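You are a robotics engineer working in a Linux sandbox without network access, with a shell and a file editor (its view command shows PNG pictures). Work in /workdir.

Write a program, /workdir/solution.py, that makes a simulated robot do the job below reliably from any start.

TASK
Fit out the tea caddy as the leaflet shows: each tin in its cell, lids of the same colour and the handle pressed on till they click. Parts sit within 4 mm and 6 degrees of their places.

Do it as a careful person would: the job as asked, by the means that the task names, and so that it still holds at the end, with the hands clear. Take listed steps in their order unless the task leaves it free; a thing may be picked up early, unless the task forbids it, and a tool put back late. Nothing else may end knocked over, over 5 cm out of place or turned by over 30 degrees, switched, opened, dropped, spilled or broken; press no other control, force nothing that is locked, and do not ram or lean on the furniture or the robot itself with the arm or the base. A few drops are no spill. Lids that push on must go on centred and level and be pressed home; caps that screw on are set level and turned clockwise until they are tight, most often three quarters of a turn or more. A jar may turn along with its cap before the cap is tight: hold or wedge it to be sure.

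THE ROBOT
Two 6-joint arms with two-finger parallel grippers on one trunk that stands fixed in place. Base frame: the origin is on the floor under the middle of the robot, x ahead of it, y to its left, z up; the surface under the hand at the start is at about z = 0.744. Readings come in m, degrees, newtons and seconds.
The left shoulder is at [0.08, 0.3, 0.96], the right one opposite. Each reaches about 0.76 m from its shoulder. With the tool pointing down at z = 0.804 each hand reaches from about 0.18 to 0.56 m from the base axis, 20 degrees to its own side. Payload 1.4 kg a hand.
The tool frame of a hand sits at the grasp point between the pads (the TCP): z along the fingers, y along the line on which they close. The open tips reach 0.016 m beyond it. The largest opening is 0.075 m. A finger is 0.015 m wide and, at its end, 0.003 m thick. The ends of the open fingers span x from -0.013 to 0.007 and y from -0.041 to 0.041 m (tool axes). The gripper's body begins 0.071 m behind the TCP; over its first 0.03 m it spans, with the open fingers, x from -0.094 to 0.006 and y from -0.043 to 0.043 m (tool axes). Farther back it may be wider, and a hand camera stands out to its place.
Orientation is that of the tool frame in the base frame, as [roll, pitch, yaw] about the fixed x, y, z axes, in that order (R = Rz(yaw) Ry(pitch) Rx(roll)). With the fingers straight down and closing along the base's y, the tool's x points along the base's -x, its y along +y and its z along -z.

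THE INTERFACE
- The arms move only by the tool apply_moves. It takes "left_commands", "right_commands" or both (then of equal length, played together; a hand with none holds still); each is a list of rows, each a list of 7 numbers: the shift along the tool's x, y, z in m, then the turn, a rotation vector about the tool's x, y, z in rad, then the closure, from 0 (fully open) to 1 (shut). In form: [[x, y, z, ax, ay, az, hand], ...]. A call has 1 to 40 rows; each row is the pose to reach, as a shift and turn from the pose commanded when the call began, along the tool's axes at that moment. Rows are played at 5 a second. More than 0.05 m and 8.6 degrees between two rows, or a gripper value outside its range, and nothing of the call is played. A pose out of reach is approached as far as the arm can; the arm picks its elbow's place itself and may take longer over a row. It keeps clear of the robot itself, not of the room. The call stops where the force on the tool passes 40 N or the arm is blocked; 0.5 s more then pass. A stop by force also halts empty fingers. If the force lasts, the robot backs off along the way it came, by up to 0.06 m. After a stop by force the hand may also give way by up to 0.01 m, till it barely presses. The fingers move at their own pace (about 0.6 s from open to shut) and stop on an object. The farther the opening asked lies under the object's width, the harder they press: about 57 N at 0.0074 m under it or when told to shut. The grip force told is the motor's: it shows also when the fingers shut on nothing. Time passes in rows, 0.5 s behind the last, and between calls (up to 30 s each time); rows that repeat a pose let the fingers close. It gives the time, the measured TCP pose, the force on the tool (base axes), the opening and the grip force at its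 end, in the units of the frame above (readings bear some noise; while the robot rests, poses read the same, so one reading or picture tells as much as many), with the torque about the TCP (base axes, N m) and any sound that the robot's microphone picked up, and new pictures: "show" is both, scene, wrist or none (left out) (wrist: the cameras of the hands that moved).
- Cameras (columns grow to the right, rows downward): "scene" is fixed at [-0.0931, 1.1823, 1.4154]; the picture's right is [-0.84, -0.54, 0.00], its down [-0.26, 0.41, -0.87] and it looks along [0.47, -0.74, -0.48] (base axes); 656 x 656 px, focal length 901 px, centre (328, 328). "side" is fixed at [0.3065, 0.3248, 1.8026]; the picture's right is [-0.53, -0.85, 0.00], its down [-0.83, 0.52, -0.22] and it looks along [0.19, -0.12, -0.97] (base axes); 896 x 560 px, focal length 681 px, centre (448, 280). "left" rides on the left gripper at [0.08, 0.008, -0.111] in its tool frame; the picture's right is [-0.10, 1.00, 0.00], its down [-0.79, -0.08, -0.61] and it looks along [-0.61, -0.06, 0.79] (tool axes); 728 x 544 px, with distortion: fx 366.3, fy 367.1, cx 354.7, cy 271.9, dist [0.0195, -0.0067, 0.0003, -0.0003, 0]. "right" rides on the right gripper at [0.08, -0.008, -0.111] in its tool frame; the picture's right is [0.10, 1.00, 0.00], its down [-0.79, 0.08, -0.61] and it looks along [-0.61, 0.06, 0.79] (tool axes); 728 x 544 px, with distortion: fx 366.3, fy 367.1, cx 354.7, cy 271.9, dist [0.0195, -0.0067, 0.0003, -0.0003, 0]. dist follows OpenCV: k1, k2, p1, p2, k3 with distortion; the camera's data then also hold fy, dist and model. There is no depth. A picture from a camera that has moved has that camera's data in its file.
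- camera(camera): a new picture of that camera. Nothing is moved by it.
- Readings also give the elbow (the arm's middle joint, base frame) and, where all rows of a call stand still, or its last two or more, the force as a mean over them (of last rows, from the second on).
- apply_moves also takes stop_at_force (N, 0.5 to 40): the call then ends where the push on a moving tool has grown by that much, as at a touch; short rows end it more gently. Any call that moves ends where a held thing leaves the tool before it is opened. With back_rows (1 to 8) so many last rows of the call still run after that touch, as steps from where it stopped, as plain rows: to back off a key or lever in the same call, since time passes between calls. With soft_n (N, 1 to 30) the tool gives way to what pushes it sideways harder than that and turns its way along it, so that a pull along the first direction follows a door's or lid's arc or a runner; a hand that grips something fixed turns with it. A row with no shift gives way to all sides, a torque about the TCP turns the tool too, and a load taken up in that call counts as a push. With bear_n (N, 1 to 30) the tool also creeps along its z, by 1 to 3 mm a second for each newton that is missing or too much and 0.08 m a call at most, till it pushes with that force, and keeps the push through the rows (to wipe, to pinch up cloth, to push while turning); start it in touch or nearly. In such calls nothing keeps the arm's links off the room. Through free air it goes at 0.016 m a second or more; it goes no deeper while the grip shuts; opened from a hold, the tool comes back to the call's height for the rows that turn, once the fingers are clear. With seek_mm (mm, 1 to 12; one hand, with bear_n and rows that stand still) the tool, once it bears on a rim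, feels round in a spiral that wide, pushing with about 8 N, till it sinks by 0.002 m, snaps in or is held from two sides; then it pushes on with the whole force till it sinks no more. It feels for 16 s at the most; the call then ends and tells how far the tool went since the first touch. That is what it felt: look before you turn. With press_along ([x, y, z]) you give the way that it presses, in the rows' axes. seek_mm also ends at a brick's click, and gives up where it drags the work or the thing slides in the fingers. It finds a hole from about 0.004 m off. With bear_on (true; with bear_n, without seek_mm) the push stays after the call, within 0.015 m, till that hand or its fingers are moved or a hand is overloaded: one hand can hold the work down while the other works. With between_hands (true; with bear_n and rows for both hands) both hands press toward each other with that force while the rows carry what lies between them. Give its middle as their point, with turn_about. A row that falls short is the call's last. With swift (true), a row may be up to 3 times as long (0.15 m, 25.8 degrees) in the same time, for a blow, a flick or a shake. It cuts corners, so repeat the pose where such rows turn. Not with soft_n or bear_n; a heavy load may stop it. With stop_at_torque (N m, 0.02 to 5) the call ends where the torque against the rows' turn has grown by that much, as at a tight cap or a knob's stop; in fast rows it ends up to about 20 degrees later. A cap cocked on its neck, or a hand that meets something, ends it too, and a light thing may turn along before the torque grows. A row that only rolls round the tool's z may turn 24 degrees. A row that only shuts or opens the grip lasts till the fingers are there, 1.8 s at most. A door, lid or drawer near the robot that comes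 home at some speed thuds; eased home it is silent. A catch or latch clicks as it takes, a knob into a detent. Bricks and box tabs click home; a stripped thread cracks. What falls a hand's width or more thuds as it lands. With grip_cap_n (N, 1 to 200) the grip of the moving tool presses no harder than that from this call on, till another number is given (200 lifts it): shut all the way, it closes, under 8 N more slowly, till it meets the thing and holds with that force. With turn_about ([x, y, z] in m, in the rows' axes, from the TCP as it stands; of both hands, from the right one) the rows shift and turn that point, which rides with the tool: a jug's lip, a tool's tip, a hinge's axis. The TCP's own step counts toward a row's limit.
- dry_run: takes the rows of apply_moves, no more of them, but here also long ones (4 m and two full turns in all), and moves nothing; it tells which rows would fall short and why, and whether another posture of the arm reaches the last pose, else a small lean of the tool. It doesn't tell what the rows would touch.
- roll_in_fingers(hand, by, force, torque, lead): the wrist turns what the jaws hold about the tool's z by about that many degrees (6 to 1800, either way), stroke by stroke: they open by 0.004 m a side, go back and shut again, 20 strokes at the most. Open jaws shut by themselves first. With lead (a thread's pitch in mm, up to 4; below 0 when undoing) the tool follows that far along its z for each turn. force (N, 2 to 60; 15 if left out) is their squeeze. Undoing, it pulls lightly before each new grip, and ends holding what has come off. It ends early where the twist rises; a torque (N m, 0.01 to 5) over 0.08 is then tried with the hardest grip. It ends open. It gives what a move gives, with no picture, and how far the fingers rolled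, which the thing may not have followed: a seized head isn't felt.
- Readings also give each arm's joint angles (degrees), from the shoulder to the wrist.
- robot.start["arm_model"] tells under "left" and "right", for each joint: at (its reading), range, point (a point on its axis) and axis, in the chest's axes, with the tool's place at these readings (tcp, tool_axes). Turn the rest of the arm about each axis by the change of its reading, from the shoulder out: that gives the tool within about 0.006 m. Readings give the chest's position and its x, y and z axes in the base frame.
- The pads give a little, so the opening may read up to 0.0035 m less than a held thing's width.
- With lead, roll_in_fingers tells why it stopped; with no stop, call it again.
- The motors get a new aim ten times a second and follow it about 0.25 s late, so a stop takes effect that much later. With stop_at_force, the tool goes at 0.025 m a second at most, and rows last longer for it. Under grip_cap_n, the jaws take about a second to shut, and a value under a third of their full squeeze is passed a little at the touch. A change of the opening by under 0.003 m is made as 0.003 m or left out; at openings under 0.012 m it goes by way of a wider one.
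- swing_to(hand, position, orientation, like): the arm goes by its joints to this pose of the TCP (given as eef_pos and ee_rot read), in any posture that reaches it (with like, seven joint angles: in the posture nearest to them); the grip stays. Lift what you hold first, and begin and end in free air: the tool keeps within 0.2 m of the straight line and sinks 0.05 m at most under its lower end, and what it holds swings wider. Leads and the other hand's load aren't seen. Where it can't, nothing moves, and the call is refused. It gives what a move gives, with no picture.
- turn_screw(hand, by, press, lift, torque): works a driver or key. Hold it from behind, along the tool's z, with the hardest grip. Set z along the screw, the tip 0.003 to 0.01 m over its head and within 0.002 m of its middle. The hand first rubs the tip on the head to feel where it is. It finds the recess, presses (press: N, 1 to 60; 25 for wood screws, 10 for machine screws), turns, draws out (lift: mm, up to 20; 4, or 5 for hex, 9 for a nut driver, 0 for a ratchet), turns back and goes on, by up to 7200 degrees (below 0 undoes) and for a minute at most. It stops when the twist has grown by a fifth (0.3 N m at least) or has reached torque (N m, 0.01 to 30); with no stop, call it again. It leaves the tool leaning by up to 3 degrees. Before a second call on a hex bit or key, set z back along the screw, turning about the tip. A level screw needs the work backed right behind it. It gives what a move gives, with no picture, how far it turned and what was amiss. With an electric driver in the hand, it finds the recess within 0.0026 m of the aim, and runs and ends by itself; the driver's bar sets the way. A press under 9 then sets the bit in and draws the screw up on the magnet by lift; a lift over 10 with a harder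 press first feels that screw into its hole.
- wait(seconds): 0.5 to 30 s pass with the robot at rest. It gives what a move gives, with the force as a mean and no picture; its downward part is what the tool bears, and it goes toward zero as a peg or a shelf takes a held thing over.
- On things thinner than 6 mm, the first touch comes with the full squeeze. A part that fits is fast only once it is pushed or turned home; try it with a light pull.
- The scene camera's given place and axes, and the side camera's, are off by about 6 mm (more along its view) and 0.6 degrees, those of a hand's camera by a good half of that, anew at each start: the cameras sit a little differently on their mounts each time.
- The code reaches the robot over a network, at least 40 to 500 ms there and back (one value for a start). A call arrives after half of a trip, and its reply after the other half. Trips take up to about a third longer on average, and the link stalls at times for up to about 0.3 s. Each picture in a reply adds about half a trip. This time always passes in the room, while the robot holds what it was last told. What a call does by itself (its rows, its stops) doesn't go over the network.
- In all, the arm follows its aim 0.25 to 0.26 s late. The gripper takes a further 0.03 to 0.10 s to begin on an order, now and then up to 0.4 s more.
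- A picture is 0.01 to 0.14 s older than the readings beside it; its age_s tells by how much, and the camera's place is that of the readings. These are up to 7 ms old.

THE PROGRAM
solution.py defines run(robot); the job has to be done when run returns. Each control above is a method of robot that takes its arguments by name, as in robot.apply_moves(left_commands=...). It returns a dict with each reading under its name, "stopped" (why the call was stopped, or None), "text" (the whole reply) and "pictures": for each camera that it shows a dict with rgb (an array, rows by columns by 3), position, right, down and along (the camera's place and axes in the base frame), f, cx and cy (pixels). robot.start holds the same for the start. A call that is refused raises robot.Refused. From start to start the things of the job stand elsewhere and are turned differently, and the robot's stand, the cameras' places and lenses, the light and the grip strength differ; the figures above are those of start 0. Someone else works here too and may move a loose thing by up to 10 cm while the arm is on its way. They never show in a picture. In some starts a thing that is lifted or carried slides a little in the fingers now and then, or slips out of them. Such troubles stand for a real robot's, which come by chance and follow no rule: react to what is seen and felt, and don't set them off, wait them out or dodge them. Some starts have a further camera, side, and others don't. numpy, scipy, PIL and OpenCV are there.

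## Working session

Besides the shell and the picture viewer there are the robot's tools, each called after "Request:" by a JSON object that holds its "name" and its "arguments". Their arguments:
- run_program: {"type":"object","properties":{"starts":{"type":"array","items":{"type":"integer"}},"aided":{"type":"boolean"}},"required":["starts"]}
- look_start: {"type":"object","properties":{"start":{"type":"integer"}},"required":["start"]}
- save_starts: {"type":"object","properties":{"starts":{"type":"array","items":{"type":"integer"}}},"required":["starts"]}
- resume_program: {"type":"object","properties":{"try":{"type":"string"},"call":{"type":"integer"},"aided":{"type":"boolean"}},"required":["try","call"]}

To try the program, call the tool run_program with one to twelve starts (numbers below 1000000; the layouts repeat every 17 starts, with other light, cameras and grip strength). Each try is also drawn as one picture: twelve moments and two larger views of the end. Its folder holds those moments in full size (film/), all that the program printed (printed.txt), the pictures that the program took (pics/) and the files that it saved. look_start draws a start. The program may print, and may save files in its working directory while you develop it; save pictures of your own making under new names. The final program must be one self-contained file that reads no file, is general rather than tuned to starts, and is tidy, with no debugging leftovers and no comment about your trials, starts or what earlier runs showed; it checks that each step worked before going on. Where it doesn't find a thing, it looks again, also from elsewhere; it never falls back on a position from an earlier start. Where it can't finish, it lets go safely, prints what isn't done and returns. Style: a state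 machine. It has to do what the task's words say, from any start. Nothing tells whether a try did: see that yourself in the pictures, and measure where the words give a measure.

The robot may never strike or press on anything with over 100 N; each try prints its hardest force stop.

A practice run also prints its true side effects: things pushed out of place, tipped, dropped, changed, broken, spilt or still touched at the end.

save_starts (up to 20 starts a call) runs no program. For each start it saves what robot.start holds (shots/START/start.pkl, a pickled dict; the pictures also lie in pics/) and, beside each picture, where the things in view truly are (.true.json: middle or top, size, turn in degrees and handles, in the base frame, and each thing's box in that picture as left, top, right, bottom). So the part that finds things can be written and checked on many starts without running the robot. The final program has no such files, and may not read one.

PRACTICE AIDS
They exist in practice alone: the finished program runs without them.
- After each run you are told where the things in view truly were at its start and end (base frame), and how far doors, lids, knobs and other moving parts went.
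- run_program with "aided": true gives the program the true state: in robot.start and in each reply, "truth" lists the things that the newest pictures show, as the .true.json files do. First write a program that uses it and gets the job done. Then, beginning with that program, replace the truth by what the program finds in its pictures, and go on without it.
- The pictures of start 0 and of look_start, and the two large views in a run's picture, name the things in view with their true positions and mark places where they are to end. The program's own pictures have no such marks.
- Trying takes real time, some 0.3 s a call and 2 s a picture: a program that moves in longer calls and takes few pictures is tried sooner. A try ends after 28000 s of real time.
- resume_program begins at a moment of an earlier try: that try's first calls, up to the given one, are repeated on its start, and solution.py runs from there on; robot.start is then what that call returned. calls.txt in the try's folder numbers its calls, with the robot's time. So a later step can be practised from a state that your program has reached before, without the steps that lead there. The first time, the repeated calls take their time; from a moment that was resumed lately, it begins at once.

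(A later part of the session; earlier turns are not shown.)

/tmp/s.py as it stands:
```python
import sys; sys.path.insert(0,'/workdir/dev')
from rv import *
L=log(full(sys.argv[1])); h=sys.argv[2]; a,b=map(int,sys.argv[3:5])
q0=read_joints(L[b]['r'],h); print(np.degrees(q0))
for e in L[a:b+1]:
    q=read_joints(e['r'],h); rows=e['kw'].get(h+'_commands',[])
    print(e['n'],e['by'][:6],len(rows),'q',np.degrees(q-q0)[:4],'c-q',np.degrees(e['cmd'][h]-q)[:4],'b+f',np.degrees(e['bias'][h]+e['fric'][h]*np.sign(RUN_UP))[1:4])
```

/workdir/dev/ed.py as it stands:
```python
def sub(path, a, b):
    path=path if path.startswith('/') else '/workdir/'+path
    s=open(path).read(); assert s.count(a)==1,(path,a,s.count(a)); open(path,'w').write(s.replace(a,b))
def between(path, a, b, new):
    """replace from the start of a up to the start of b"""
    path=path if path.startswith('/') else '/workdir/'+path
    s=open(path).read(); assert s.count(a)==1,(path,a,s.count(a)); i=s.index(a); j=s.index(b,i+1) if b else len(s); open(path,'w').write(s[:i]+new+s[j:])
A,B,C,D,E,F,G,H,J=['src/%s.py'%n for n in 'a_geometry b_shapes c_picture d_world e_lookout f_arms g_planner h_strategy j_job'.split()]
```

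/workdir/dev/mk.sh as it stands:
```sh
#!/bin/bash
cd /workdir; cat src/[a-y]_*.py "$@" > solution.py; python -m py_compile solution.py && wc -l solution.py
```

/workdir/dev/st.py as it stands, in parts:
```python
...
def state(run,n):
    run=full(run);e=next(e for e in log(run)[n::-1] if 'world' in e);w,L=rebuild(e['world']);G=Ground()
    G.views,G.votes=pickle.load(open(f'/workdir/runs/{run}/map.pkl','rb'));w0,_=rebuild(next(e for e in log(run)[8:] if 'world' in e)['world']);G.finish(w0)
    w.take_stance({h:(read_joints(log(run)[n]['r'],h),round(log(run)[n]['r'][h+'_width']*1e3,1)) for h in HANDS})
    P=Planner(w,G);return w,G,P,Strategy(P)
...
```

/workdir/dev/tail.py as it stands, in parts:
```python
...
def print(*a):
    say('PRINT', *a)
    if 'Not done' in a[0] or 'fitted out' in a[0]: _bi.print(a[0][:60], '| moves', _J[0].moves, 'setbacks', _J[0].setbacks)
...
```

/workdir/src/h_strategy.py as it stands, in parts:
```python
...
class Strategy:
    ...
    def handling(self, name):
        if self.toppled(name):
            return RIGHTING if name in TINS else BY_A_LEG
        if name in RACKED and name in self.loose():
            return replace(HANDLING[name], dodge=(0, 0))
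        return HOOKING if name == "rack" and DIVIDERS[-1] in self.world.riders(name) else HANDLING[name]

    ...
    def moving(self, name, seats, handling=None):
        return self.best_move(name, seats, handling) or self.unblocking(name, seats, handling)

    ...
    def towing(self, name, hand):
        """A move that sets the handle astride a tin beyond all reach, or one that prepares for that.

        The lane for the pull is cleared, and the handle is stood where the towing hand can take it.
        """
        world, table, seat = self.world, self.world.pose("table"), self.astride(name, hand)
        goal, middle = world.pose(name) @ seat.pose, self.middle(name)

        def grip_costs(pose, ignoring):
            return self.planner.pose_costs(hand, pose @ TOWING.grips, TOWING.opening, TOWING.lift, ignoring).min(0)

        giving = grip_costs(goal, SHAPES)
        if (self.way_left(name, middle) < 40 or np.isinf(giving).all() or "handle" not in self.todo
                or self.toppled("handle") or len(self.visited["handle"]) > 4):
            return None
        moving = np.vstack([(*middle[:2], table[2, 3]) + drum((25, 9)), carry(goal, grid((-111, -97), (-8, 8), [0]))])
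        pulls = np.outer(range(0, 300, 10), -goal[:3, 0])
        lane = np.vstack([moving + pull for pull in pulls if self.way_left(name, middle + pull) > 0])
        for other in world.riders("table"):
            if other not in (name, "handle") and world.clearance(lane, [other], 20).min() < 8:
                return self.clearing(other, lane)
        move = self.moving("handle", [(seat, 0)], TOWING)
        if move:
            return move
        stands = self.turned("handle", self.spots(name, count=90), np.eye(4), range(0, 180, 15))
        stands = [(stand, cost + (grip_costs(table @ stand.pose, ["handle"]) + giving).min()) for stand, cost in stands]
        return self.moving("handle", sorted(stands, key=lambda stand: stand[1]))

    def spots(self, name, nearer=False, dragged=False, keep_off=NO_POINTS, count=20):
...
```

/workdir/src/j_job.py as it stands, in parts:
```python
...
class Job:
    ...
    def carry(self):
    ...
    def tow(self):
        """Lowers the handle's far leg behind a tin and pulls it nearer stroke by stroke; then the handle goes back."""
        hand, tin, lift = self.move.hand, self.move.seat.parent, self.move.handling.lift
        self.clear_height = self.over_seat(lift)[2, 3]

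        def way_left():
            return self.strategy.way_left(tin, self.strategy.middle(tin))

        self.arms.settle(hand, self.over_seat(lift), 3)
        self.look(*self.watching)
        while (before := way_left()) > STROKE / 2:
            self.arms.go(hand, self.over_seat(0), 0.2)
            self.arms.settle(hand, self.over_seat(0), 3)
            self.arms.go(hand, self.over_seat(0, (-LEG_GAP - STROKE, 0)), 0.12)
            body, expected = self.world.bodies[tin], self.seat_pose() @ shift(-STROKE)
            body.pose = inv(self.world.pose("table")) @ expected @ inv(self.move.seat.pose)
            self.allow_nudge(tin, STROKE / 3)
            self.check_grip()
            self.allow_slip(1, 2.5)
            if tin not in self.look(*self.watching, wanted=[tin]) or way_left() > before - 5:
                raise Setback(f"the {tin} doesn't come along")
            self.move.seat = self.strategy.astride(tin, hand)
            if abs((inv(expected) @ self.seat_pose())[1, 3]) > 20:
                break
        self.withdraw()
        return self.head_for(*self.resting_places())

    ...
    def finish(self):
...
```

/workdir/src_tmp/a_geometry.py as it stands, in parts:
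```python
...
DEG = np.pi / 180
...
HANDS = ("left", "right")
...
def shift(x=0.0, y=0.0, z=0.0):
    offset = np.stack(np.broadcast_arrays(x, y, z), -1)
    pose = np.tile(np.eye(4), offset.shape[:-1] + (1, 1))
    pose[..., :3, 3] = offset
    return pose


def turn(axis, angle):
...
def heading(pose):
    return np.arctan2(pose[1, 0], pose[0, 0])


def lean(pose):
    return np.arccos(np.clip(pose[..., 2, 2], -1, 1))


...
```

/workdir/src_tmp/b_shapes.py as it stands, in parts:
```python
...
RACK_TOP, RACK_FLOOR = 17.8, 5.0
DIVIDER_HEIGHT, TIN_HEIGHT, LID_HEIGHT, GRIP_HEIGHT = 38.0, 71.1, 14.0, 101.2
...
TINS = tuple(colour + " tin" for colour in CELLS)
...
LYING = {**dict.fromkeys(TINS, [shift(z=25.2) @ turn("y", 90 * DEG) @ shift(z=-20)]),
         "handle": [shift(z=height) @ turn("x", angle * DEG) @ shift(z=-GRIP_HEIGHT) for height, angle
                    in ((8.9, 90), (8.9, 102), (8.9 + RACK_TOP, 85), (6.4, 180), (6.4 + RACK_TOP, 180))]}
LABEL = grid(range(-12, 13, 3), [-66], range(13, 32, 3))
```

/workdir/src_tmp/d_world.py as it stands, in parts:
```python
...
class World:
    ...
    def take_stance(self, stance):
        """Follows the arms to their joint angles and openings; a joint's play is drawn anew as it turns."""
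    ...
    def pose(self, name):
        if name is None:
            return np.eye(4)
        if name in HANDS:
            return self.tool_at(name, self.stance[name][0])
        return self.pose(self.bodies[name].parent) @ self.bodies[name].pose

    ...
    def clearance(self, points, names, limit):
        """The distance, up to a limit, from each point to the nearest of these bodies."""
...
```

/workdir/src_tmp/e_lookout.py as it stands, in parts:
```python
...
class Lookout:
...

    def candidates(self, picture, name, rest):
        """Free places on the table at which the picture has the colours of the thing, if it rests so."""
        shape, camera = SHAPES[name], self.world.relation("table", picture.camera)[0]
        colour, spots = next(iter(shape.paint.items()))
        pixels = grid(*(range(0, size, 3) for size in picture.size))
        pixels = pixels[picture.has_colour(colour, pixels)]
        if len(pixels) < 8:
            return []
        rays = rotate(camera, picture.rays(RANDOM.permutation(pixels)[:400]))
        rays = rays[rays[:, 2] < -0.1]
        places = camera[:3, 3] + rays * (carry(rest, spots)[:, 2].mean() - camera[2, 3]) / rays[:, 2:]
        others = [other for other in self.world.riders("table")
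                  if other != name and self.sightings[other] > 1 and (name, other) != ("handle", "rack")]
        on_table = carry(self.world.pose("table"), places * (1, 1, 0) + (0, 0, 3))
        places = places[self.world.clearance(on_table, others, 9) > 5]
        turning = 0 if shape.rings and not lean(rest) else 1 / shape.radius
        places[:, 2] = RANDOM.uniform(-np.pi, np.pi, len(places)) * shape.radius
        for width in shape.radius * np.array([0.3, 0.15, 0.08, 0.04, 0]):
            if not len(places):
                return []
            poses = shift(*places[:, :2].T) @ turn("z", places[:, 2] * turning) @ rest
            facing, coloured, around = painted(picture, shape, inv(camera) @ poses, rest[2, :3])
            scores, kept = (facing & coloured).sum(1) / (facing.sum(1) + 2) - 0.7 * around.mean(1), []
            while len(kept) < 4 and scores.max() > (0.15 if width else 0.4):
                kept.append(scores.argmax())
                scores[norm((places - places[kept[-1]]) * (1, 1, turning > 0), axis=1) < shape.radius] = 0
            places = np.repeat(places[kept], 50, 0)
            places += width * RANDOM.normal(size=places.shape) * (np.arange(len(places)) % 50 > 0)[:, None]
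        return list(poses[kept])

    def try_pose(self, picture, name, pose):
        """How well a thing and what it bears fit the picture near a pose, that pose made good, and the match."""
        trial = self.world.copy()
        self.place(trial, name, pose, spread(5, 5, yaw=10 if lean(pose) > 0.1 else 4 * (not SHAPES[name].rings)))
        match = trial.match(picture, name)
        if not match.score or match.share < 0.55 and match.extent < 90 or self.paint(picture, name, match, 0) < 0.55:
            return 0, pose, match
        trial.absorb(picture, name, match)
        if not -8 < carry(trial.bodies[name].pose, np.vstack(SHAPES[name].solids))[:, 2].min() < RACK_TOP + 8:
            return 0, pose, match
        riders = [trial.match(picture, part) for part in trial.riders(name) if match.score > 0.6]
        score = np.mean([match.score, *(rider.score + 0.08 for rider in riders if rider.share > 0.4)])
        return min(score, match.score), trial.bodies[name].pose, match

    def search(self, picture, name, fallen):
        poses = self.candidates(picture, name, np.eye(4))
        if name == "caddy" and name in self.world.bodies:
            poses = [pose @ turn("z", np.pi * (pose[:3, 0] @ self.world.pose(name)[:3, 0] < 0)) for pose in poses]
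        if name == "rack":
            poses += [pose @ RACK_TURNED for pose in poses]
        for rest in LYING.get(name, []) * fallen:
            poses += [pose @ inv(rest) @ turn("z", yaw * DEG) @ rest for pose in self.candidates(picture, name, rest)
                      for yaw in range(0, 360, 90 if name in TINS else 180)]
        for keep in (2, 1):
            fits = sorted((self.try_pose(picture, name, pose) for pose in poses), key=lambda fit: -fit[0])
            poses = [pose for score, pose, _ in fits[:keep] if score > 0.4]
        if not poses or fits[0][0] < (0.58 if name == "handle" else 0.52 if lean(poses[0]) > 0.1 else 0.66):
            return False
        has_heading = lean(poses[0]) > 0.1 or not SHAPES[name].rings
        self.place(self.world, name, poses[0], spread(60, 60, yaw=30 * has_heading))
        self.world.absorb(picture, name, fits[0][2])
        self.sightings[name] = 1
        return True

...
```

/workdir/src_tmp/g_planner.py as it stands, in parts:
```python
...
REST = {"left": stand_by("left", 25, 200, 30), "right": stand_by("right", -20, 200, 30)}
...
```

```bash
cd /workdir/dev; OMP_NUM_THREADS=1 python - <<'E'
from ed import *
sub(H,'''        return self.moving("handle", sorted(stands, key=lambda stand: stand[1]))
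''','''        stands.sort(key=lambda stand: stand[1])
        return self.moving("handle", stands, replace(self.handling("handle"), tilts=range(0, 61, 3), lift=22))
''')
E
OMP_NUM_THREADS=1 python - <<'E'
from st import *
import time
w,G,P,S=state('59_1025',17);n='yellow tin';S.todo=[n,'handle'];w.take_stance({h:(REST[h],8) for h in HANDS})
b = w.bodies['rack']; p = b.pose; b.pose = p @ shift(y=225); G.finish(w); b.pose = p
t=time.time();m=S.towing(n,'right');print(time.time()-t);print(m.hand,m.cost,m.seat.pose[:2,3],heading(m.seat.pose)/DEG)
E
head -8 rv.py
```

```text
6.497371196746826
right 6.3962988997400965 [ 650. -350.] 34.913839037919466
"""rv.py run:call:cam ...  overlay after re-studying the picture from the saved state (suffix :0 = before, :n = no overlay)"""
import sys; sys.path.insert(0,'/workdir/dev')
from lib import *
import functools
@functools.lru_cache(None)
def log(run): return pickle.load(open(f'/workdir/runs/{run}/log.pkl','rb'))
def rebuild(s):
    w=World(s['stance']);sh={n:b.shape for n,b in w.bodies.items()}
```

```bash
cd /workdir; cat /tmp/f.py; dev/mk.sh dev/tail.py /tmp/f.py dev/fresh.py
```

```text
SLID=225;FITTED=[*DIVIDERS,'green tin'];LOST=['yellow tin'];NEAR=(800,-250);LEFT=9;RACK=None;TODO=['yellow tin','handle']
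2589 solution.py
```

Request:
{"name": "resume_program", "arguments": {"try": "051_start1025", "call": 339, "aided": true}}

```text
start 1025: the program ran to its end; ended at 1513 s after 269 calls; force stops 0; side effects: none; picture: runs/060_start1025/film.png
truly, at the start (base frame, m): tea caddy middle [0.608, -0.029, 0.76], turned -78.0 degrees; long divider middle [0.751, -0.257, 0.762], turned -88.0 degrees; short divider middle [0.671, -0.26, 0.762], turned -88.0 degrees; short divider middle [0.711, -0.258, 0.762], turned -88.0 degrees; green tea tin middle [0.425, 0.292, 0.774], turned -79.0 degrees; red tea tin middle [0.77, 0.048, 0.774], turned -108.0 degrees; yellow tea tin middle [0.652, 0.154, 0.774], turned 66.0 degrees; blue tea tin middle [0.779, 0.262, 0.774], turned -120.0 degrees; orange tea tin middle [0.496, 0.13, 0.774], turned 52.0 degrees; purple tea tin middle [0.662, 0.318, 0.774], turned -115.0 degrees; green tin lid middle [0.567, -0.203, 0.745], turned -137.0 degrees; red tin lid middle [0.363, 0.066, 0.745], turned -95.0 degrees; yellow tin lid middle [0.583, -0.344, 0.745], turned 114.0 degrees; blue tin lid middle [0.461, -0.185, 0.745], turned -158.0 degrees; orange tin lid middle [0.602, -0.451, 0.745], turned -19.0 degrees; purple tin lid middle [0.459, 0.003, 0.745], turned -156.0 degrees
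truly, at the end (base frame, m): tea caddy middle [0.461, -0.011, 0.76], turned -91.0 degrees; long divider middle [0.461, -0.011, 0.763], turned -91.0 degrees; short divider middle [0.461, 0.018, 0.763], turned 179.0 degrees; short divider middle [0.46, -0.04, 0.763], turned 179.0 degrees; green tea tin middle [0.49, 0.048, 0.78], turned 60.0 degrees; red tea tin middle [0.77, 0.048, 0.774], turned -108.0 degrees; yellow tea tin middle [0.491, -0.069, 0.78], turned -60.0 degrees; blue tea tin middle [0.779, 0.262, 0.774], turned -120.0 degrees; orange tea tin middle [0.509, 0.2, 0.774], turned -127.0 degrees; purple tea tin middle [0.662, 0.318, 0.774], turned -115.0 degrees; green tin lid middle [0.591, -0.087, 0.745], turned -137.0 degrees; red tin lid middle [0.363, 0.066, 0.745], turned -95.0 degrees; yellow tin lid middle [0.53, -0.428, 0.745], turned -56.0 degrees; blue tin lid middle [0.341, 0.24, 0.745], turned -178.0 degrees; orange tin lid middle [0.602, -0.451, 0.745], turned -19.0 degrees; purple tin lid middle [0.409, 0.18, 0.745], turned -136.0 degrees
The caddy is fitted out. | moves 71 setbacks 1
```

```bash
cd /workdir; d=$(ls -d runs/*_start1025 | tail -1); echo $d; grep -v "  go\|  settle\|  dip\|  push\|  fing\|REACH$\|GRIP$\|LIFT$\|CHECK$" $d/log.txt | sed 's/ lean.*//' | cut -c1-120 | tail -n +9 | head -80
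```

```text
runs/060_start1025
[14 812]   look rls ca ra grL reL yeL blL orL puL reT yeT blT orT puT loD ha 15 
[14 812] == MOVE handle right -> table cost 6.2 tilt 42 from [ 569. -261.] to [ 650. -350.]
[17 826]   look r ca ra ha 10 
[21 835] CARRY
[24 846]   look lr ra ha 9 [-2.  -0.3 23.2 -2.  -1.6 22.7]
[24 846] ENTER
[27 855] RELEASE
[31 861]   look rl ra ha 9 [-0.9  0.4  1.3 -0.9  0.1  0.5]
[31 861] == MOVE handle right -> yellow tin cost 5.2 tilt 65 from [ 649. -350.] to [ 829. -281.]
[35 873]   look r yeT ha 6 
[40 885] CARRY
[43 895]   look lr ra yeT ha 5 [-12.5  -0.   74.3 -13.2   0.   57.7]
[43 895] TOW
[48 911]   look lr ra yeT ha 5 
[52 923]   look lr ra yeT ha 4 [ -8.7 -21.2  -9.6  -9.4 -22.9 -26.2]
[53 927] CARRY
[57 944]   look lr ca ra ha 10 
[57 944] CARRY
[60 956]   look lr ca ra ha 12 
[60 956] ENTER
[66 974] RELEASE
[70 980]   look rl ca ra ha 10 [ 0.1  0.1  1.   0.1 -0.1  0.8]
[70 980] == MOVE handle right -> yellow tin cost 3.9 tilt 65 from [580. 140.] to [ 783. -262.]
[74 991]   look r ha 4 
[81 1011] CARRY
[84 1023]   look lr ra yeT ha 6 [-7.7 -3.9 71.  -7.8 -5.3 64.8]
[84 1023] TOW
[88 1035]   look lr ra yeT ha 6 
[92 1047]   look lr ra yeT ha 6 [ -7.  -21.5  -7.9  -7.1 -21.4 -13.7]
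[93 1051] CARRY
[97 1068]   look lr ca ra ha 11 
[97 1068] CARRY
[100 1079]   look lr ca ha 10 
[100 1079] ENTER
[102 1085] RELEASE
[106 1092]   look rl ca ha 9 [-0.1  1.1  0.1 -0.1  0.3 -0.2]
[106 1092] == MOVE handle right -> yellow tin cost 3.9 tilt 65 from [580. 141.] to [ 741. -244.]
[109 1102]   look r ha 4 
[117 1124] CARRY
[120 1136]   look lr ra yeT ha 5 [-8.3 -3.  70.7 -8.4 -3.9 66.5]
[120 1136] TOW
[124 1147]   look lr ra yeT ha 5 
[128 1158]   look lr ra yeT ha 6 [-19.  -13.9  -8.4 -19.1 -15.2 -13.7]
[131 1165]   look lr ra yeT ha 6 [-23.2 -13.2  -7.7 -23.3 -12.6 -12.7]
[134 1172]   look lr ra yeT ha 6 [-23.4 -12.3  -6.6 -23.5 -12.8 -12.5]
[137 1179]   look lr ra yeT ha 6 [-24.5 -12.5  -5.8 -24.6 -13.5 -11.5]
[140 1186]   look lr ra yeT ha 8 [-22.5 -12.7  -5.7 -22.5 -14.8  -9.7]
[144 1194]   look lr ca ra yeT ha 9 [-24.5 -14.   -5.1 -24.5 -14.8  -9.7]
[145 1198] CARRY
[149 1213]   look lr ca ra ha 12 
[149 1213] CARRY
[152 1223]   look lr ca ra ha 12 
[152 1223] ENTER
[154 1229] RELEASE
[158 1235]   look rl ca ra ha 11 [-0.4  0.3  0.  -0.4  1.4  0.1]
[158 1235] == MOVE yellow tin right -> table cost 7.4 tilt 50 from [ 643. -138.] to [443. 273.]
[162 1247]   look r ca ra yeT 10 
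[170 1268] REPLY stopped in row 9 (right hand): the held thing left the tool; the commanded pose is now the measured one
[171 1269] PRINT LIFT: stopped in row 9 (right hand): the held thing left the tool; the commanded pose is now the measur
[171 1269] RECOVER
[171 1269] RETRIEVE
[174 1275]   look rls ca ra yeT 15 
[174 1275] == MOVE yellow tin right -> table cost 7.4 tilt 50 from [ 644. -137.] to [443. 273.]
[177 1284]   look r ca ra yeT 12 
[185 1306] CARRY
[187 1314]   look r yeT 5 [40.9 15.7  6.4]
[187 1314] ENTER
[195 1341] RELEASE
[199 1347]   look rl yeT 8 [-2.2  5.3 -1.1]
[199 1347] == MOVE yellow tin right -> caddy cost 4.7 tilt 40 from [442. 279.] to [490. -70.]
[202 1351]   look r yeT 5 
[209 1371] CARRY
[213 1388]   look lr ca ra yeT 13 [ 3.3 -0.2 49.4]
[213 1388] ENTER
[218 1399]   look lr ca ra yeT 13 [ 2.2  2.3 42.5]
[223 1408]   look lr ca ra yeT 13 [-1.4  1.5 42.4]
[225 1412]   look lr ca ra yeT 13 [-0.5  1.8 42.4]
[227 1415]   look lr ca ra yeT 13 [-0.4 -0.8 35.2]
[229 1419]   look lr ca ra yeT 12 [ 2.3 -2.2 23.5]
[229 1419] LOWER
```

```bash
cd /workdir; rm -rf src_060; cp -r src src_060; cd dev; export OMP_NUM_THREADS=1; python - <<'E'
from ed import *
sub(J,"[1, 3]) > 20:","[1, 3]) > 35:")
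between(B,'         "handle": [shift(z=height)','LABEL =','''         "handle": [shift(z=height) @ turn("x", angle * DEG) @ shift(z=-GRIP_HEIGHT)
                    for height, angle in ((8.9, 90), (8.9, 102), (8.9, 82), (6.4, 180))]}
''')
sub(E,'''    def candidates(self, picture, name, rest):
        """Free places on the table at which the picture has the colours of the thing, if it rests so."""
''','''    def candidates(self, picture, name, rest, on_rack=False):
        """Free places on the table or the rack at which the picture has the colours of the thing, if it rests so."""
''')
sub(E,'''        on_table = carry(self.world.pose("table"), places * (1, 1, 0) + (0, 0, 3))
        places = places[self.world.clearance(on_table, others, 9) > 5]
''','''        on_table = carry(self.world.pose("table"), places * (1, 1, 0) + (0, 0, 3))
        places = places[(self.world.clearance(on_table, ["rack"] if on_rack else others, 9) > 5) != on_rack]
''')
between(E,'        for rest in LYING.get(name, []) * fallen:','        for keep in (2, 1):','''        for on_rack in (False, True)[:fallen * (1 + (name != "rack" in self.world.bodies))]:
            pass
''')
between(E,'        for on_rack in (False, True)[','        for keep in (2, 1):','''        if fallen and name not in ("caddy", "rack"):
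            poses += self.landings(picture, name)
''')
sub(E,'''    def try_pose(self, picture, name, pose):''','''    def landings(self, picture, name):
        """Likely poses of a part that has toppled or has come down on the rack."""
        floors = (0, RACK_TOP) if "rack" in self.world.bodies else (0,)
        for floor, rest in list(product(floors, [np.eye(4), *LYING.get(name, [])]))[1:]:
            rest = shift(z=floor) @ rest
            yaws = range(0, 360, 90 if name in TINS else 180) if lean(rest) else [0]
            for pose, yaw in product(self.candidates(picture, name, rest, floor > 0), yaws):
                yield pose @ inv(rest) @ turn("z", yaw * DEG) @ rest

    def try_pose(self, picture, name, pose):''')
E
cd ..; for d in runs/04[3-9]* runs/05* runs/06*; do [ -f $d/log.txt ] && [ -d $d/pics ] && grep -q "RETRIEVE\|SEARCH" $d/log.txt && echo "$(basename $d) $(grep 'RETRIEVE\|SEARCH' $d/log.txt | tr '\n' ' ' | cut -c1-80)"; done
```

```text
043_start166 [369 908] SEARCH [394 977] SEARCH 
043_start167 [96 260] SEARCH 
047_start202 [352 902] SEARCH 
047_start49 [405 1062] SEARCH 
048_start172 [100 252] SEARCH 
048_start175 [604 1589] SEARCH 
048_start177 [251 615] RETRIEVE 
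048_start253 [18 57] RETRIEVE 
048_start304 [314 773] SEARCH 
050_start1013 [442 1072] SEARCH 
057_start1030 [10 1398] SEARCH [558 2719] SEARCH 
059_start1025 [11 802] SEARCH 
060_start1025 [11 804] SEARCH [171 1269] RETRIEVE 
```

```bash
cd /workdir; ls; ls dev; diff -r src src_060 2>/dev/null || diff -r src dev/src_060; wc -l src/*; cat dev/mk.sh
```

```text
__pycache__
dev
maps
pics
runs
shots
solution.py
src
src_019
src_023
src_025
src_028
src_029
src_030
src_031
src_032
src_035
src_039
src_043
src_048
src_049
src_051
src_060
src_old1
src_old2
src_tmp
start0
v
base0.py
base1.py
cats.py
cont.py
cont_handle.py
dips.py
drags.py
drop.sh
dv.py
ed.py
elb.py
ends.py
fake.py
far.py
fit.py
fresh.py
fv.py
grips.py
jit.py
keys.py
kin0.py
lay.py
lg.sh
lib.py
lidfit.py
lids.py
mk.sh
mkmaps.py
mo.py
moved.py
offs.py
pecks.py
pl.sh
plan.py
plan2.py
replay.py
res.py
roll.py
rv.py
sm.py
solution_036.py
solution_049.py
solution_051.py
st.py
t.py
t165.py
t2.py
t3.py
tail.py
tfind.py
tins.py
tip.py
tiperr.py
tipfit.py
tipfit2.py
tipsum.py
topple.py
tr.py
track.py
upto.py
util.py
var.py
vis0.py
x1.py
x2.py
x3.py
zv.py
diff -r src/b_shapes.py src_060/b_shapes.py
199,200c199,200
<          "handle": [shift(z=height) @ turn("x", angle * DEG) @ shift(z=-GRIP_HEIGHT)
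<                     for height, angle in ((8.9, 90), (8.9, 102), (8.9, 82), (6.4, 180))]}
---
>          "handle": [shift(z=height) @ turn("x", angle * DEG) @ shift(z=-GRIP_HEIGHT) for height, angle
>                     in ((8.9, 90), (8.9, 102), (8.9 + RACK_TOP, 85), (6.4, 180), (6.4 + RACK_TOP, 180))]}
diff -r src/e_lookout.py src_060/e_lookout.py
111,112c111,112
<     def candidates(self, picture, name, rest, on_rack=False):
<         """Free places on the table or the rack at which the picture has the colours of the thing, if it rests so."""
---
>     def candidates(self, picture, name, rest):
>         """Free places on the table at which the picture has the colours of the thing, if it rests so."""
125c125
<         places = places[(self.world.clearance(on_table, ["rack"] if on_rack else others, 9) > 5) != on_rack]
---
>         places = places[self.world.clearance(on_table, others, 9) > 5]
141,149d140
<     def landings(self, picture, name):
<         """Likely poses of a part that has toppled or has come down on the rack."""
<         floors = (0, RACK_TOP) if "rack" in self.world.bodies else (0,)
<         for floor, rest in list(product(floors, [np.eye(4), *LYING.get(name, [])]))[1:]:
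<             rest = shift(z=floor) @ rest
<             yaws = range(0, 360, 90 if name in TINS else 180) if lean(rest) else [0]
<             for pose, yaw in product(self.candidates(picture, name, rest, floor > 0), yaws):
<                 yield pose @ inv(rest) @ turn("z", yaw * DEG) @ rest
< 
170,171c161,163
<         if fallen and name not in ("caddy", "rack"):
<             poses += self.landings(picture, name)
---
>         for rest in LYING.get(name, []) * fallen:
>             poses += [pose @ inv(rest) @ turn("z", yaw * DEG) @ rest for pose in self.candidates(picture, name, rest)
>                       for yaw in range(0, 360, 90 if name in TINS else 180)]
diff -r src/j_job.py src_060/j_job.py
422c422
<             if abs((inv(expected) @ self.seat_pose())[1, 3]) > 35:
---
>             if abs((inv(expected) @ self.seat_pose())[1, 3]) > 20:
   204 src/a_geometry.py
   201 src/b_shapes.py
   112 src/c_picture.py
   280 src/d_world.py
   259 src/e_lookout.py
   217 src/f_arms.py
   165 src/g_planner.py
   500 src/h_strategy.py
   563 src/j_job.py
  2501 total
#!/bin/bash
cd /workdir; cat src/[a-y]_*.py "$@" > solution.py; python -m py_compile solution.py && wc -l solution.pydiff: dev/src_060: No such file or directory
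```

```bash
cd /workdir; cat dev/rv.py; echo ------; cat dev/st.py; echo -----; cat dev/ed.py
```

```text
"""rv.py run:call:cam ...  overlay after re-studying the picture from the saved state (suffix :0 = before, :n = no overlay)"""
import sys; sys.path.insert(0,'/workdir/dev')
from lib import *
import functools
@functools.lru_cache(None)
def log(run): return pickle.load(open(f'/workdir/runs/{run}/log.pkl','rb'))
def rebuild(s):
    w=World(s['stance']);sh={n:b.shape for n,b in w.bodies.items()}
    w.bodies={n:Body(p,T.copy(),SHAPES.get(n) or sh.get(n)) for n,(p,T) in s['bodies'].items()}
    w.spans=dict(s['spans']);w.values=deepcopy(s['values']);w.covariance=s['cov'].astype(float).copy();w.slack=deepcopy(s['slack'])
    for h in HANDS: k=w.spans[h+' sag'].start; w.covariance[k,k]=w.covariance[k,k] or SAG_DOUBT[0]**2
    L=Lookout(World(s['stance']));L.world=w;L.sightings={n:int(n in w.bodies) for n in SHAPES};return w,L
def picture(run,n,c):
    d=dict(log(run)[n]['r']['pictures'][c]);k=sum(c in e['r']['pictures'] for e in log(run)[:n]);d['rgb']=cv2.imread(sorted(glob.glob(f'/workdir/runs/{run}/pics/*_{c}.png'),key=lambda f:int(f.split('/')[-1].split('_')[0]))[k])[:,:,::-1];return Picture(c,d)
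CAM={'l':'left','r':'right','s':'scene','t':'side'}
def full(run): a,b=run.split('_');return '%03d_start%s'%(int(a),b.replace('start',''))
if __name__=='__main__':
    ims=[]
    for a in sys.argv[1:]:
        run,n,c,*o=a.split(':');run=full(run);n=next(e['n'] for e in log(run)[int(n):] if 'world' in e and CAM[c] in e['r']['pictures']);p=picture(run,n,CAM[c]);w,L=rebuild(log(run)[n]['world'])
        out=[]
        for k in SHAPES:
            if k in w.bodies:
                m=w.match(p,k)
                if m.score and (not SHAPES[k].rings or w.bodies[k].parent!='table' or m.score<.6): out.append('%s %.2f/%.2f/%.0f/%.1f'%(''.join(x[:2] for x in k.split()),m.score,m.share,m.surprise,L.paint(p,k,m,1)))
        print(a,'; '.join(out).replace('0.','.'))
        if not o: L.study(p)
        im=overlay(w,p,['x'] if o==['n'] else None)
        if p.hand: im=im[::-1,::-1].copy()
        cv2.putText(im,a,(5,20),0,.6,(0,0,255),2);ims.append(im)
    cv2.imwrite('/workdir/v/a.png',mont(ims,2 if len(ims)>1 else 1,728,544) if len(ims)<5 else mont(ims,3,546,408))
------
"""helpers: strategy/planner from a logged world; top view drawing"""
import sys; sys.path.insert(0,'/workdir/dev')
from rv import *
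def state(run,n):
    run=full(run);e=next(e for e in log(run)[n::-1] if 'world' in e);w,L=rebuild(e['world']);G=Ground()
    G.views,G.votes=pickle.load(open(f'/workdir/runs/{run}/map.pkl','rb'));w0,_=rebuild(next(e for e in log(run)[8:] if 'world' in e)['world']);G.finish(w0)
    w.take_stance({h:(read_joints(log(run)[n]['r'],h),round(log(run)[n]['r'][h+'_width']*1e3,1)) for h in HANDS})
    P=Planner(w,G);return w,G,P,Strategy(P)
def top(w,G,z=0.9):
    im=np.full((int(700*z),int(1100*z),3),255,np.uint8);px=lambda p:np.c_[(550-p[:,1])*z,(900-p[:,0])*z].astype(np.int32)
    for c,r,h in zip(px(G.cells),G.reaches.ravel(),G.heights.ravel()):
        if r or h: cv2.circle(im,tuple(c),4,(200,200,255) if h else (225,225,225),-1)
    col=dict(green=(0,160,0),red=(0,0,220),yellow=(0,200,220),blue=(220,80,0),orange=(0,130,255),purple=(160,0,160))
    for n in SHAPES:
        if n in w.bodies:
            pts=px(carry(w.pose(n),np.vstack(SHAPES[n].solids)));cv2.drawContours(im,[cv2.convexHull(pts)],0,col.get(n.split()[0],(0,0,0)),-1 if 'tin' in n else 2)
    return im
-----
def sub(path, a, b):
    path=path if path.startswith('/') else '/workdir/'+path
    s=open(path).read(); assert s.count(a)==1,(path,a,s.count(a)); open(path,'w').write(s.replace(a,b))
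def between(path, a, b, new):
    """replace from the start of a up to the start of b"""
    path=path if path.startswith('/') else '/workdir/'+path
    s=open(path).read(); assert s.count(a)==1,(path,a,s.count(a)); i=s.index(a); j=s.index(b,i+1) if b else len(s); open(path,'w').write(s[:i]+new+s[j:])
A,B,C,D,E,F,G,H,J=['src/%s.py'%n for n in 'a_geometry b_shapes c_picture d_world e_lookout f_arms g_planner h_strategy j_job'.split()]
```

```bash
cd /workdir; cat src/e_lookout.py
```

```text
# ---------------------------------------------------------------- finding things

MOUNT_DOUBT, FIXED_CAMERA_DOUBT = spread(2.5, 2.5, 3, 0.35, 0.35, 0.35), spread(6, 6, 10, 0.6, 0.6, 0.6)
TABLE_HEIGHT, TABLE_DOUBT = 742.0, spread(z=8)
SLOT_PLAY, SEATED = spread(0.7, 0.4, 0.1, 1.2, 0.05, 0.3), spread(0, 0, 0.3, 0.3, 0.3, 0.3)
NUDGE, SLIP = spread(4, 4, yaw=2.5), spread(4, 0.2, 4, 0.5, 6, 0.5)
END_ON = adjoint(shift(z=TIN_HEIGHT)) @ spread(pitch=20) @ adjoint(shift(z=TIN_HEIGHT)).T
TUMBLE = adjoint(shift(z=GRIP_HEIGHT)) @ spread(4, 4, 4, 5, 3, 3) @ adjoint(shift(z=GRIP_HEIGHT)).T
ROCKING = spread(1, 1, roll=5)
RACK_TURNED = shift(y=-39.7) @ turn("z", np.pi)
ON_TABLE = ("caddy", "rack", *LIDS, *TINS)


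def painted(picture, shape, poses, up=(0, 0, 1)):
    """For poses before the camera: which paint spots face it, have their colour, and have that colour around them."""
    tests = []
    for colour, spots in shape.paint.items():
        facing = shape.distance(spots + 4 * unit(inv(poses)[..., None, :3, 3] - spots)) > 1.9
        around = spots + 25 * unit((spots - shape.spots.mean(0)) * (1 - np.abs(up)))
        tests.append([facing, *(picture.has_colour(colour, picture.project(carry(poses, points)))
                                for points in (spots, around))])
    return np.concatenate(tests, -1)


class Lookout:
    """Keeps the world in step with the pictures, and finds the things that are new or have moved."""

    def __init__(self, world):
        self.world = world
        self.sightings = dict.fromkeys(SHAPES, 0)
        self.label_votes = 0.0
        world.put("table", None, shift(z=TABLE_HEIGHT), TABLE_DOUBT)

    def study(self, picture, wanted=()):
        """Takes in a picture and returns the things seen in it, but for those in the hands."""
        world = self.world
        self.calibrate(picture)
        seen, doubted = self.confirm(picture, [name for name in SHAPES if name in world.bodies
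                                               and world.bodies[name].parent not in HANDS])
        if len(doubted) > max(2, len(seen)) and picture.hand:
            world.loosen(picture.hand + " offset", np.diag((0.4 * OFFSET_DOUBT) ** 2))
        more, doubted = self.confirm(picture, doubted)
        seen += more
        if "rack" in seen and sum((part in doubted) - (part in seen) for part in world.riders("rack")) > 0:
            self.check_rack(picture)
        for name in SHAPES:
            if picture.hand and doubted.get(name, 1) < 0.45:
                self.sightings[name] = 0
            loose = world.bodies[name].parent == "table" if name in world.bodies else name in ON_TABLE
            if loose and name not in seen and (name in doubted or name in wanted or not self.sightings[name]):
                seen += [name] * self.search(picture, name, name in wanted)
        if "caddy" in seen:
            self.read_label(picture)
        return seen

    def calibrate(self, picture):
        world, hand = self.world, picture.hand
        if picture.camera not in world.bodies:
            if hand:
                mount = inv(forward(hand, world.stance[hand][0])) @ picture.told_pose
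                world.put(picture.camera, hand, mount, MOUNT_DOUBT)
            else:
                world.put(picture.camera, None, picture.told_pose, FIXED_CAMERA_DOUBT)
        if hand:
            match = world.match(picture, hand + " gripper")
            if match.score > 0.65 and match.surprise < 30:
                world.absorb(picture, hand + " gripper", match)

    def paint(self, picture, name, match, trust):
        """The share of the paint in sight that has its colour; with little in sight, the trust counts."""
        facing, coloured, _ = painted(picture, SHAPES[name], match.pose)
        spots = carry(self.world.pose(picture.camera) @ match.pose, SHAPES[name].spots)
        facing &= self.world.in_sight(picture, spots, name) & (SHAPES[name].distance(SHAPES[name].spots) < 1)
        return ((facing & coloured).sum() + 4 * trust) / (facing.sum() + 4)

    def confirm(self, picture, names):
        """The things seen where expected, and the scores of those that fit badly although in plain view.

        A plate that is seen edge-on tells little of its pose, and a tin that is seen end-on nothing of its lean.
        """
        world, seen, doubted = self.world, [], {}
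        for name in names:
            body, match, moved = world.bodies[name], world.match(picture, name), False
            held, edge_on = body.parent in HANDS, name in RACKED and body.parent == picture.hand
            end_on = held and name in TINS and norm(world.relation(name, picture.camera)[0][:2, 3]) < 40
            mishap = SLIP * (not edge_on) if held else level(body.pose, NUDGE) * (body.parent == "table")
            mishap += ROCKING * ((name, body.parent) == ("handle", "rack"))
            in_view = match.share > 0.4 or match.extent > 60
            if mishap.any() and in_view and (match.score < 0.55 or match.surprise > 25):
                wider = world.match(picture, name, mishap)
                gain = wider.score - match.score - 0.005 * (wider.surprise - match.surprise)
                if gain > 0.1 and wider.score > (0.55 if held else 0.65):
                    match, moved = wider, True
            sure = held or name == "handle" and match.score > 0.58
            plausible = match.score and match.surprise < 30 and (sure or self.paint(picture, name, match, 1) > 0.35)
            enough = 0.45 if (held or lean(body.pose) > 1) and match.share > 0.6 else 0.58
            if plausible and match.score > enough and (match.share > 0.25 or match.extent > 35):
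                if moved:
                    world.loosen(name, mishap)
                    for hand, error in product({picture.hand, body.parent} & set(HANDS), ("play", "offset")):
                        world.loosen(f"{hand} {error}", np.diag((2.5 * PLAY_DOUBT) ** 2))
                world.absorb(picture, name, match, 4 * SLIP * edge_on + END_ON * end_on)
                self.sightings[name] += 1
                seen.append(name)
            elif match.share > 0.6:
                doubted[name] = match.score * plausible
        return seen, doubted

    def candidates(self, picture, name, rest, on_rack=False):
        """Free places on the table or the rack at which the picture has the colours of the thing, if it rests so."""
        shape, camera = SHAPES[name], self.world.relation("table", picture.camera)[0]
        colour, spots = next(iter(shape.paint.items()))
        pixels = grid(*(range(0, size, 3) for size in picture.size))
        pixels = pixels[picture.has_colour(colour, pixels)]
        if len(pixels) < 8:
            return []
        rays = rotate(camera, picture.rays(RANDOM.permutation(pixels)[:400]))
        rays = rays[rays[:, 2] < -0.1]
        places = camera[:3, 3] + rays * (carry(rest, spots)[:, 2].mean() - camera[2, 3]) / rays[:, 2:]
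        others = [other for other in self.world.riders("table")
                  if other != name and self.sightings[other] > 1 and (name, other) != ("handle", "rack")]
        on_table = carry(self.world.pose("table"), places * (1, 1, 0) + (0, 0, 3))
        places = places[(self.world.clearance(on_table, ["rack"] if on_rack else others, 9) > 5) != on_rack]
        turning = 0 if shape.rings and not lean(rest) else 1 / shape.radius
        places[:, 2] = RANDOM.uniform(-np.pi, np.pi, len(places)) * shape.radius
        for width in shape.radius * np.array([0.3, 0.15, 0.08, 0.04, 0]):
            if not len(places):
                return []
            poses = shift(*places[:, :2].T) @ turn("z", places[:, 2] * turning) @ rest
            facing, coloured, around = painted(picture, shape, inv(camera) @ poses, rest[2, :3])
            scores, kept = (facing & coloured).sum(1) / (facing.sum(1) + 2) - 0.7 * around.mean(1), []
            while len(kept) < 4 and scores.max() > (0.15 if width else 0.4):
                kept.append(scores.argmax())
                scores[norm((places - places[kept[-1]]) * (1, 1, turning > 0), axis=1) < shape.radius] = 0
            places = np.repeat(places[kept], 50, 0)
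            places += width * RANDOM.normal(size=places.shape) * (np.arange(len(places)) % 50 > 0)[:, None]
        return list(poses[kept])

    def landings(self, picture, name):
        """Likely poses of a part that has toppled or has come down on the rack."""
        floors = (0, RACK_TOP) if "rack" in self.world.bodies else (0,)
        for floor, rest in list(product(floors, [np.eye(4), *LYING.get(name, [])]))[1:]:
            rest = shift(z=floor) @ rest
            yaws = range(0, 360, 90 if name in TINS else 180) if lean(rest) else [0]
            for pose, yaw in product(self.candidates(picture, name, rest, floor > 0), yaws):
                yield pose @ inv(rest) @ turn("z", yaw * DEG) @ rest

    def try_pose(self, picture, name, pose):
        """How well a thing and what it bears fit the picture near a pose, that pose made good, and the match."""
        trial = self.world.copy()
        self.place(trial, name, pose, spread(5, 5, yaw=10 if lean(pose) > 0.1 else 4 * (not SHAPES[name].rings)))
        match = trial.match(picture, name)
        if not match.score or match.share < 0.55 and match.extent < 90 or self.paint(picture, name, match, 0) < 0.55:
            return 0, pose, match
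        trial.absorb(picture, name, match)
        if not -8 < carry(trial.bodies[name].pose, np.vstack(SHAPES[name].solids))[:, 2].min() < RACK_TOP + 8:
            return 0, pose, match
        riders = [trial.match(picture, part) for part in trial.riders(name) if match.score > 0.6]
        score = np.mean([match.score, *(rider.score + 0.08 for rider in riders if rider.share > 0.4)])
        return min(score, match.score), trial.bodies[name].pose, match

    def search(self, picture, name, fallen):
        poses = self.candidates(picture, name, np.eye(4))
        if name == "caddy" and name in self.world.bodies:
            poses = [pose @ turn("z", np.pi * (pose[:3, 0] @ self.world.pose(name)[:3, 0] < 0)) for pose in poses]
        if name == "rack":
            poses += [pose @ RACK_TURNED for pose in poses]
        if fallen and name not in ("caddy", "rack"):
            poses += self.landings(picture, name)
        for keep in (2, 1):
            fits = sorted((self.try_pose(picture, name, pose) for pose in poses), key=lambda fit: -fit[0])
            poses = [pose for score, pose, _ in fits[:keep] if score > 0.4]
        if not poses or fits[0][0] < (0.58 if name == "handle" else 0.52 if lean(poses[0]) > 0.1 else 0.66):
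            return False
        has_heading = lean(poses[0]) > 0.1 or not SHAPES[name].rings
        self.place(self.world, name, poses[0], spread(60, 60, yaw=30 * has_heading))
        self.world.absorb(picture, name, fits[0][2])
        self.sightings[name] = 1
        return True

    @staticmethod
    def place(world, name, pose, covariance):
        world.put(name, "table", pose, level(pose, covariance) + TUMBLE * (name == "handle"), SHAPES[name])
        for part, slot in RACKED.items():
            if name == "rack" and part not in world.bodies:
                world.put(part, name, shift(0, slot, RACK_FLOOR), SLOT_PLAY, SHAPES[part])

    def check_rack(self, picture):
        """The rack's plate looks the same either way round; what stands in it tells which way it is."""
        pose = self.world.bodies["rack"].pose
        present, turned = (self.try_pose(picture, "rack", each) for each in (pose, pose @ RACK_TURNED))
        if turned[0] > max(present[0] + 0.08, 0.66):
            self.place(self.world, "rack", pose @ RACK_TURNED, NUDGE)
            self.world.absorb(picture, "rack", turned[2])

    def read_label(self, picture):
        """Votes on whether the leaf label is on the wall that is taken for the caddy's front."""
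        for side in SIDES:
            spots = LABEL * (1, side, 1)
            if self.world.in_sight(picture, carry(self.world.pose("caddy"), spots)).all():
                pixels = picture.project(carry(self.world.relation(picture.camera, "caddy")[0], spots))
                if np.linalg.svd(pixels - pixels.mean(0))[1][1] > 10:
                    self.label_votes += side * (0.6 - picture.has_colour("wood", pixels).mean())


class Ground:
    """A map that tells bare table from its edge and from things that aren't part of the job."""
    STEP, CORNER, SIZE = 10, np.array([0, -900]), (110, 180)

    def __init__(self):
        self.cells = self.CORNER + self.STEP * grid(*map(range, self.SIZE))
        self.views, self.votes = np.zeros((2, len(self.cells)))
        self.reaches, self.risks, self.heights = np.zeros((3, *self.SIZE))

    def study(self, world, picture):
        points = carry(world.pose("table"), np.c_[self.cells, np.ones(len(self.cells))])
        gap = world.clearance(points, [name for name in ON_TABLE if name in world.bodies], 80)
        seen = world.in_sight(picture, points)
        known = seen & (gap > 15) & (gap < 60)
        if known.sum() > 100:
            pixels = picture.project(carry(inv(world.pose(picture.camera)), points))
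            red, green, blue = np.log(picture.read(cv2.blur(picture.rgb, (3, 3)), pixels[None])[0] + 3.0).T
            blueness, redness, brightness = (v - np.median(v[known]) for v in (blue - green, red - green, green))
            bare = (blueness > -0.09) & (blueness < 0.2) & (np.abs(redness) < 0.15) & (brightness > -0.6)
            self.views += seen | (gap < 10)
            self.votes += (seen & bare) | (gap < 10)

    def finish(self, world):
        """Draws the maps. The work area is the bare table among the things; all else may rise steeply from it."""
        corners = [carry(world.pose(name), SHAPES[name].solids[0]) for name in ON_TABLE if name in world.bodies]
        planes = ConvexHull(np.vstack([*corners, *SHOULDER.values()])[:, :2]).equations
        among = (self.cells @ planes[:, :2].T + planes[:, 2] < 20).all(1).reshape(self.SIZE)
        far = np.all([norm(self.cells - SHOULDER[hand][:2], axis=1) > 380 for hand in HANDS], 0).reshape(self.SIZE)
        bare = ((self.votes > 0.35 * self.views) & (self.votes > 1)).reshape(self.SIZE)
        bare = cv2.medianBlur(bare.astype(np.uint8), 3)
        taken = (bare == 0) & (np.maximum.accumulate(bare) & (self.views > 1).reshape(self.SIZE) | far & ~among)
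        taken = cv2.morphologyEx(taken, cv2.MORPH_OPEN, np.ones((3, 3)))
        self.reaches, beyond = (self.STEP * cv2.distanceTransform(area, cv2.DIST_L2, 3)
                                for area in (bare & among, 1 - (bare & among)))
        self.risks = np.where(bare, 0.3 * ~among, 1)
        self.heights = cv2.dilate(taken, np.ones((7, 7))) * np.minimum(40 * taken + 1.6 * beyond, 270)

    def at(self, image, points):
        cell = np.clip(np.round((points[..., :2] - self.CORNER) / self.STEP), 0, np.subtract(self.SIZE, 1))
        return image[tuple(np.moveaxis(cell.astype(int), -1, 0))]

    def room(self, points):
        """How far the bare table reaches around each point."""
        return self.at(self.reaches, points)

    def risk(self, points):
        """How likely it is that there is no bare table at each point."""
        return self.at(self.risks, points)

    def clutter(self, points):
        """The likely height of whatever else stands at each point."""
        return self.at(self.heights, points)
```

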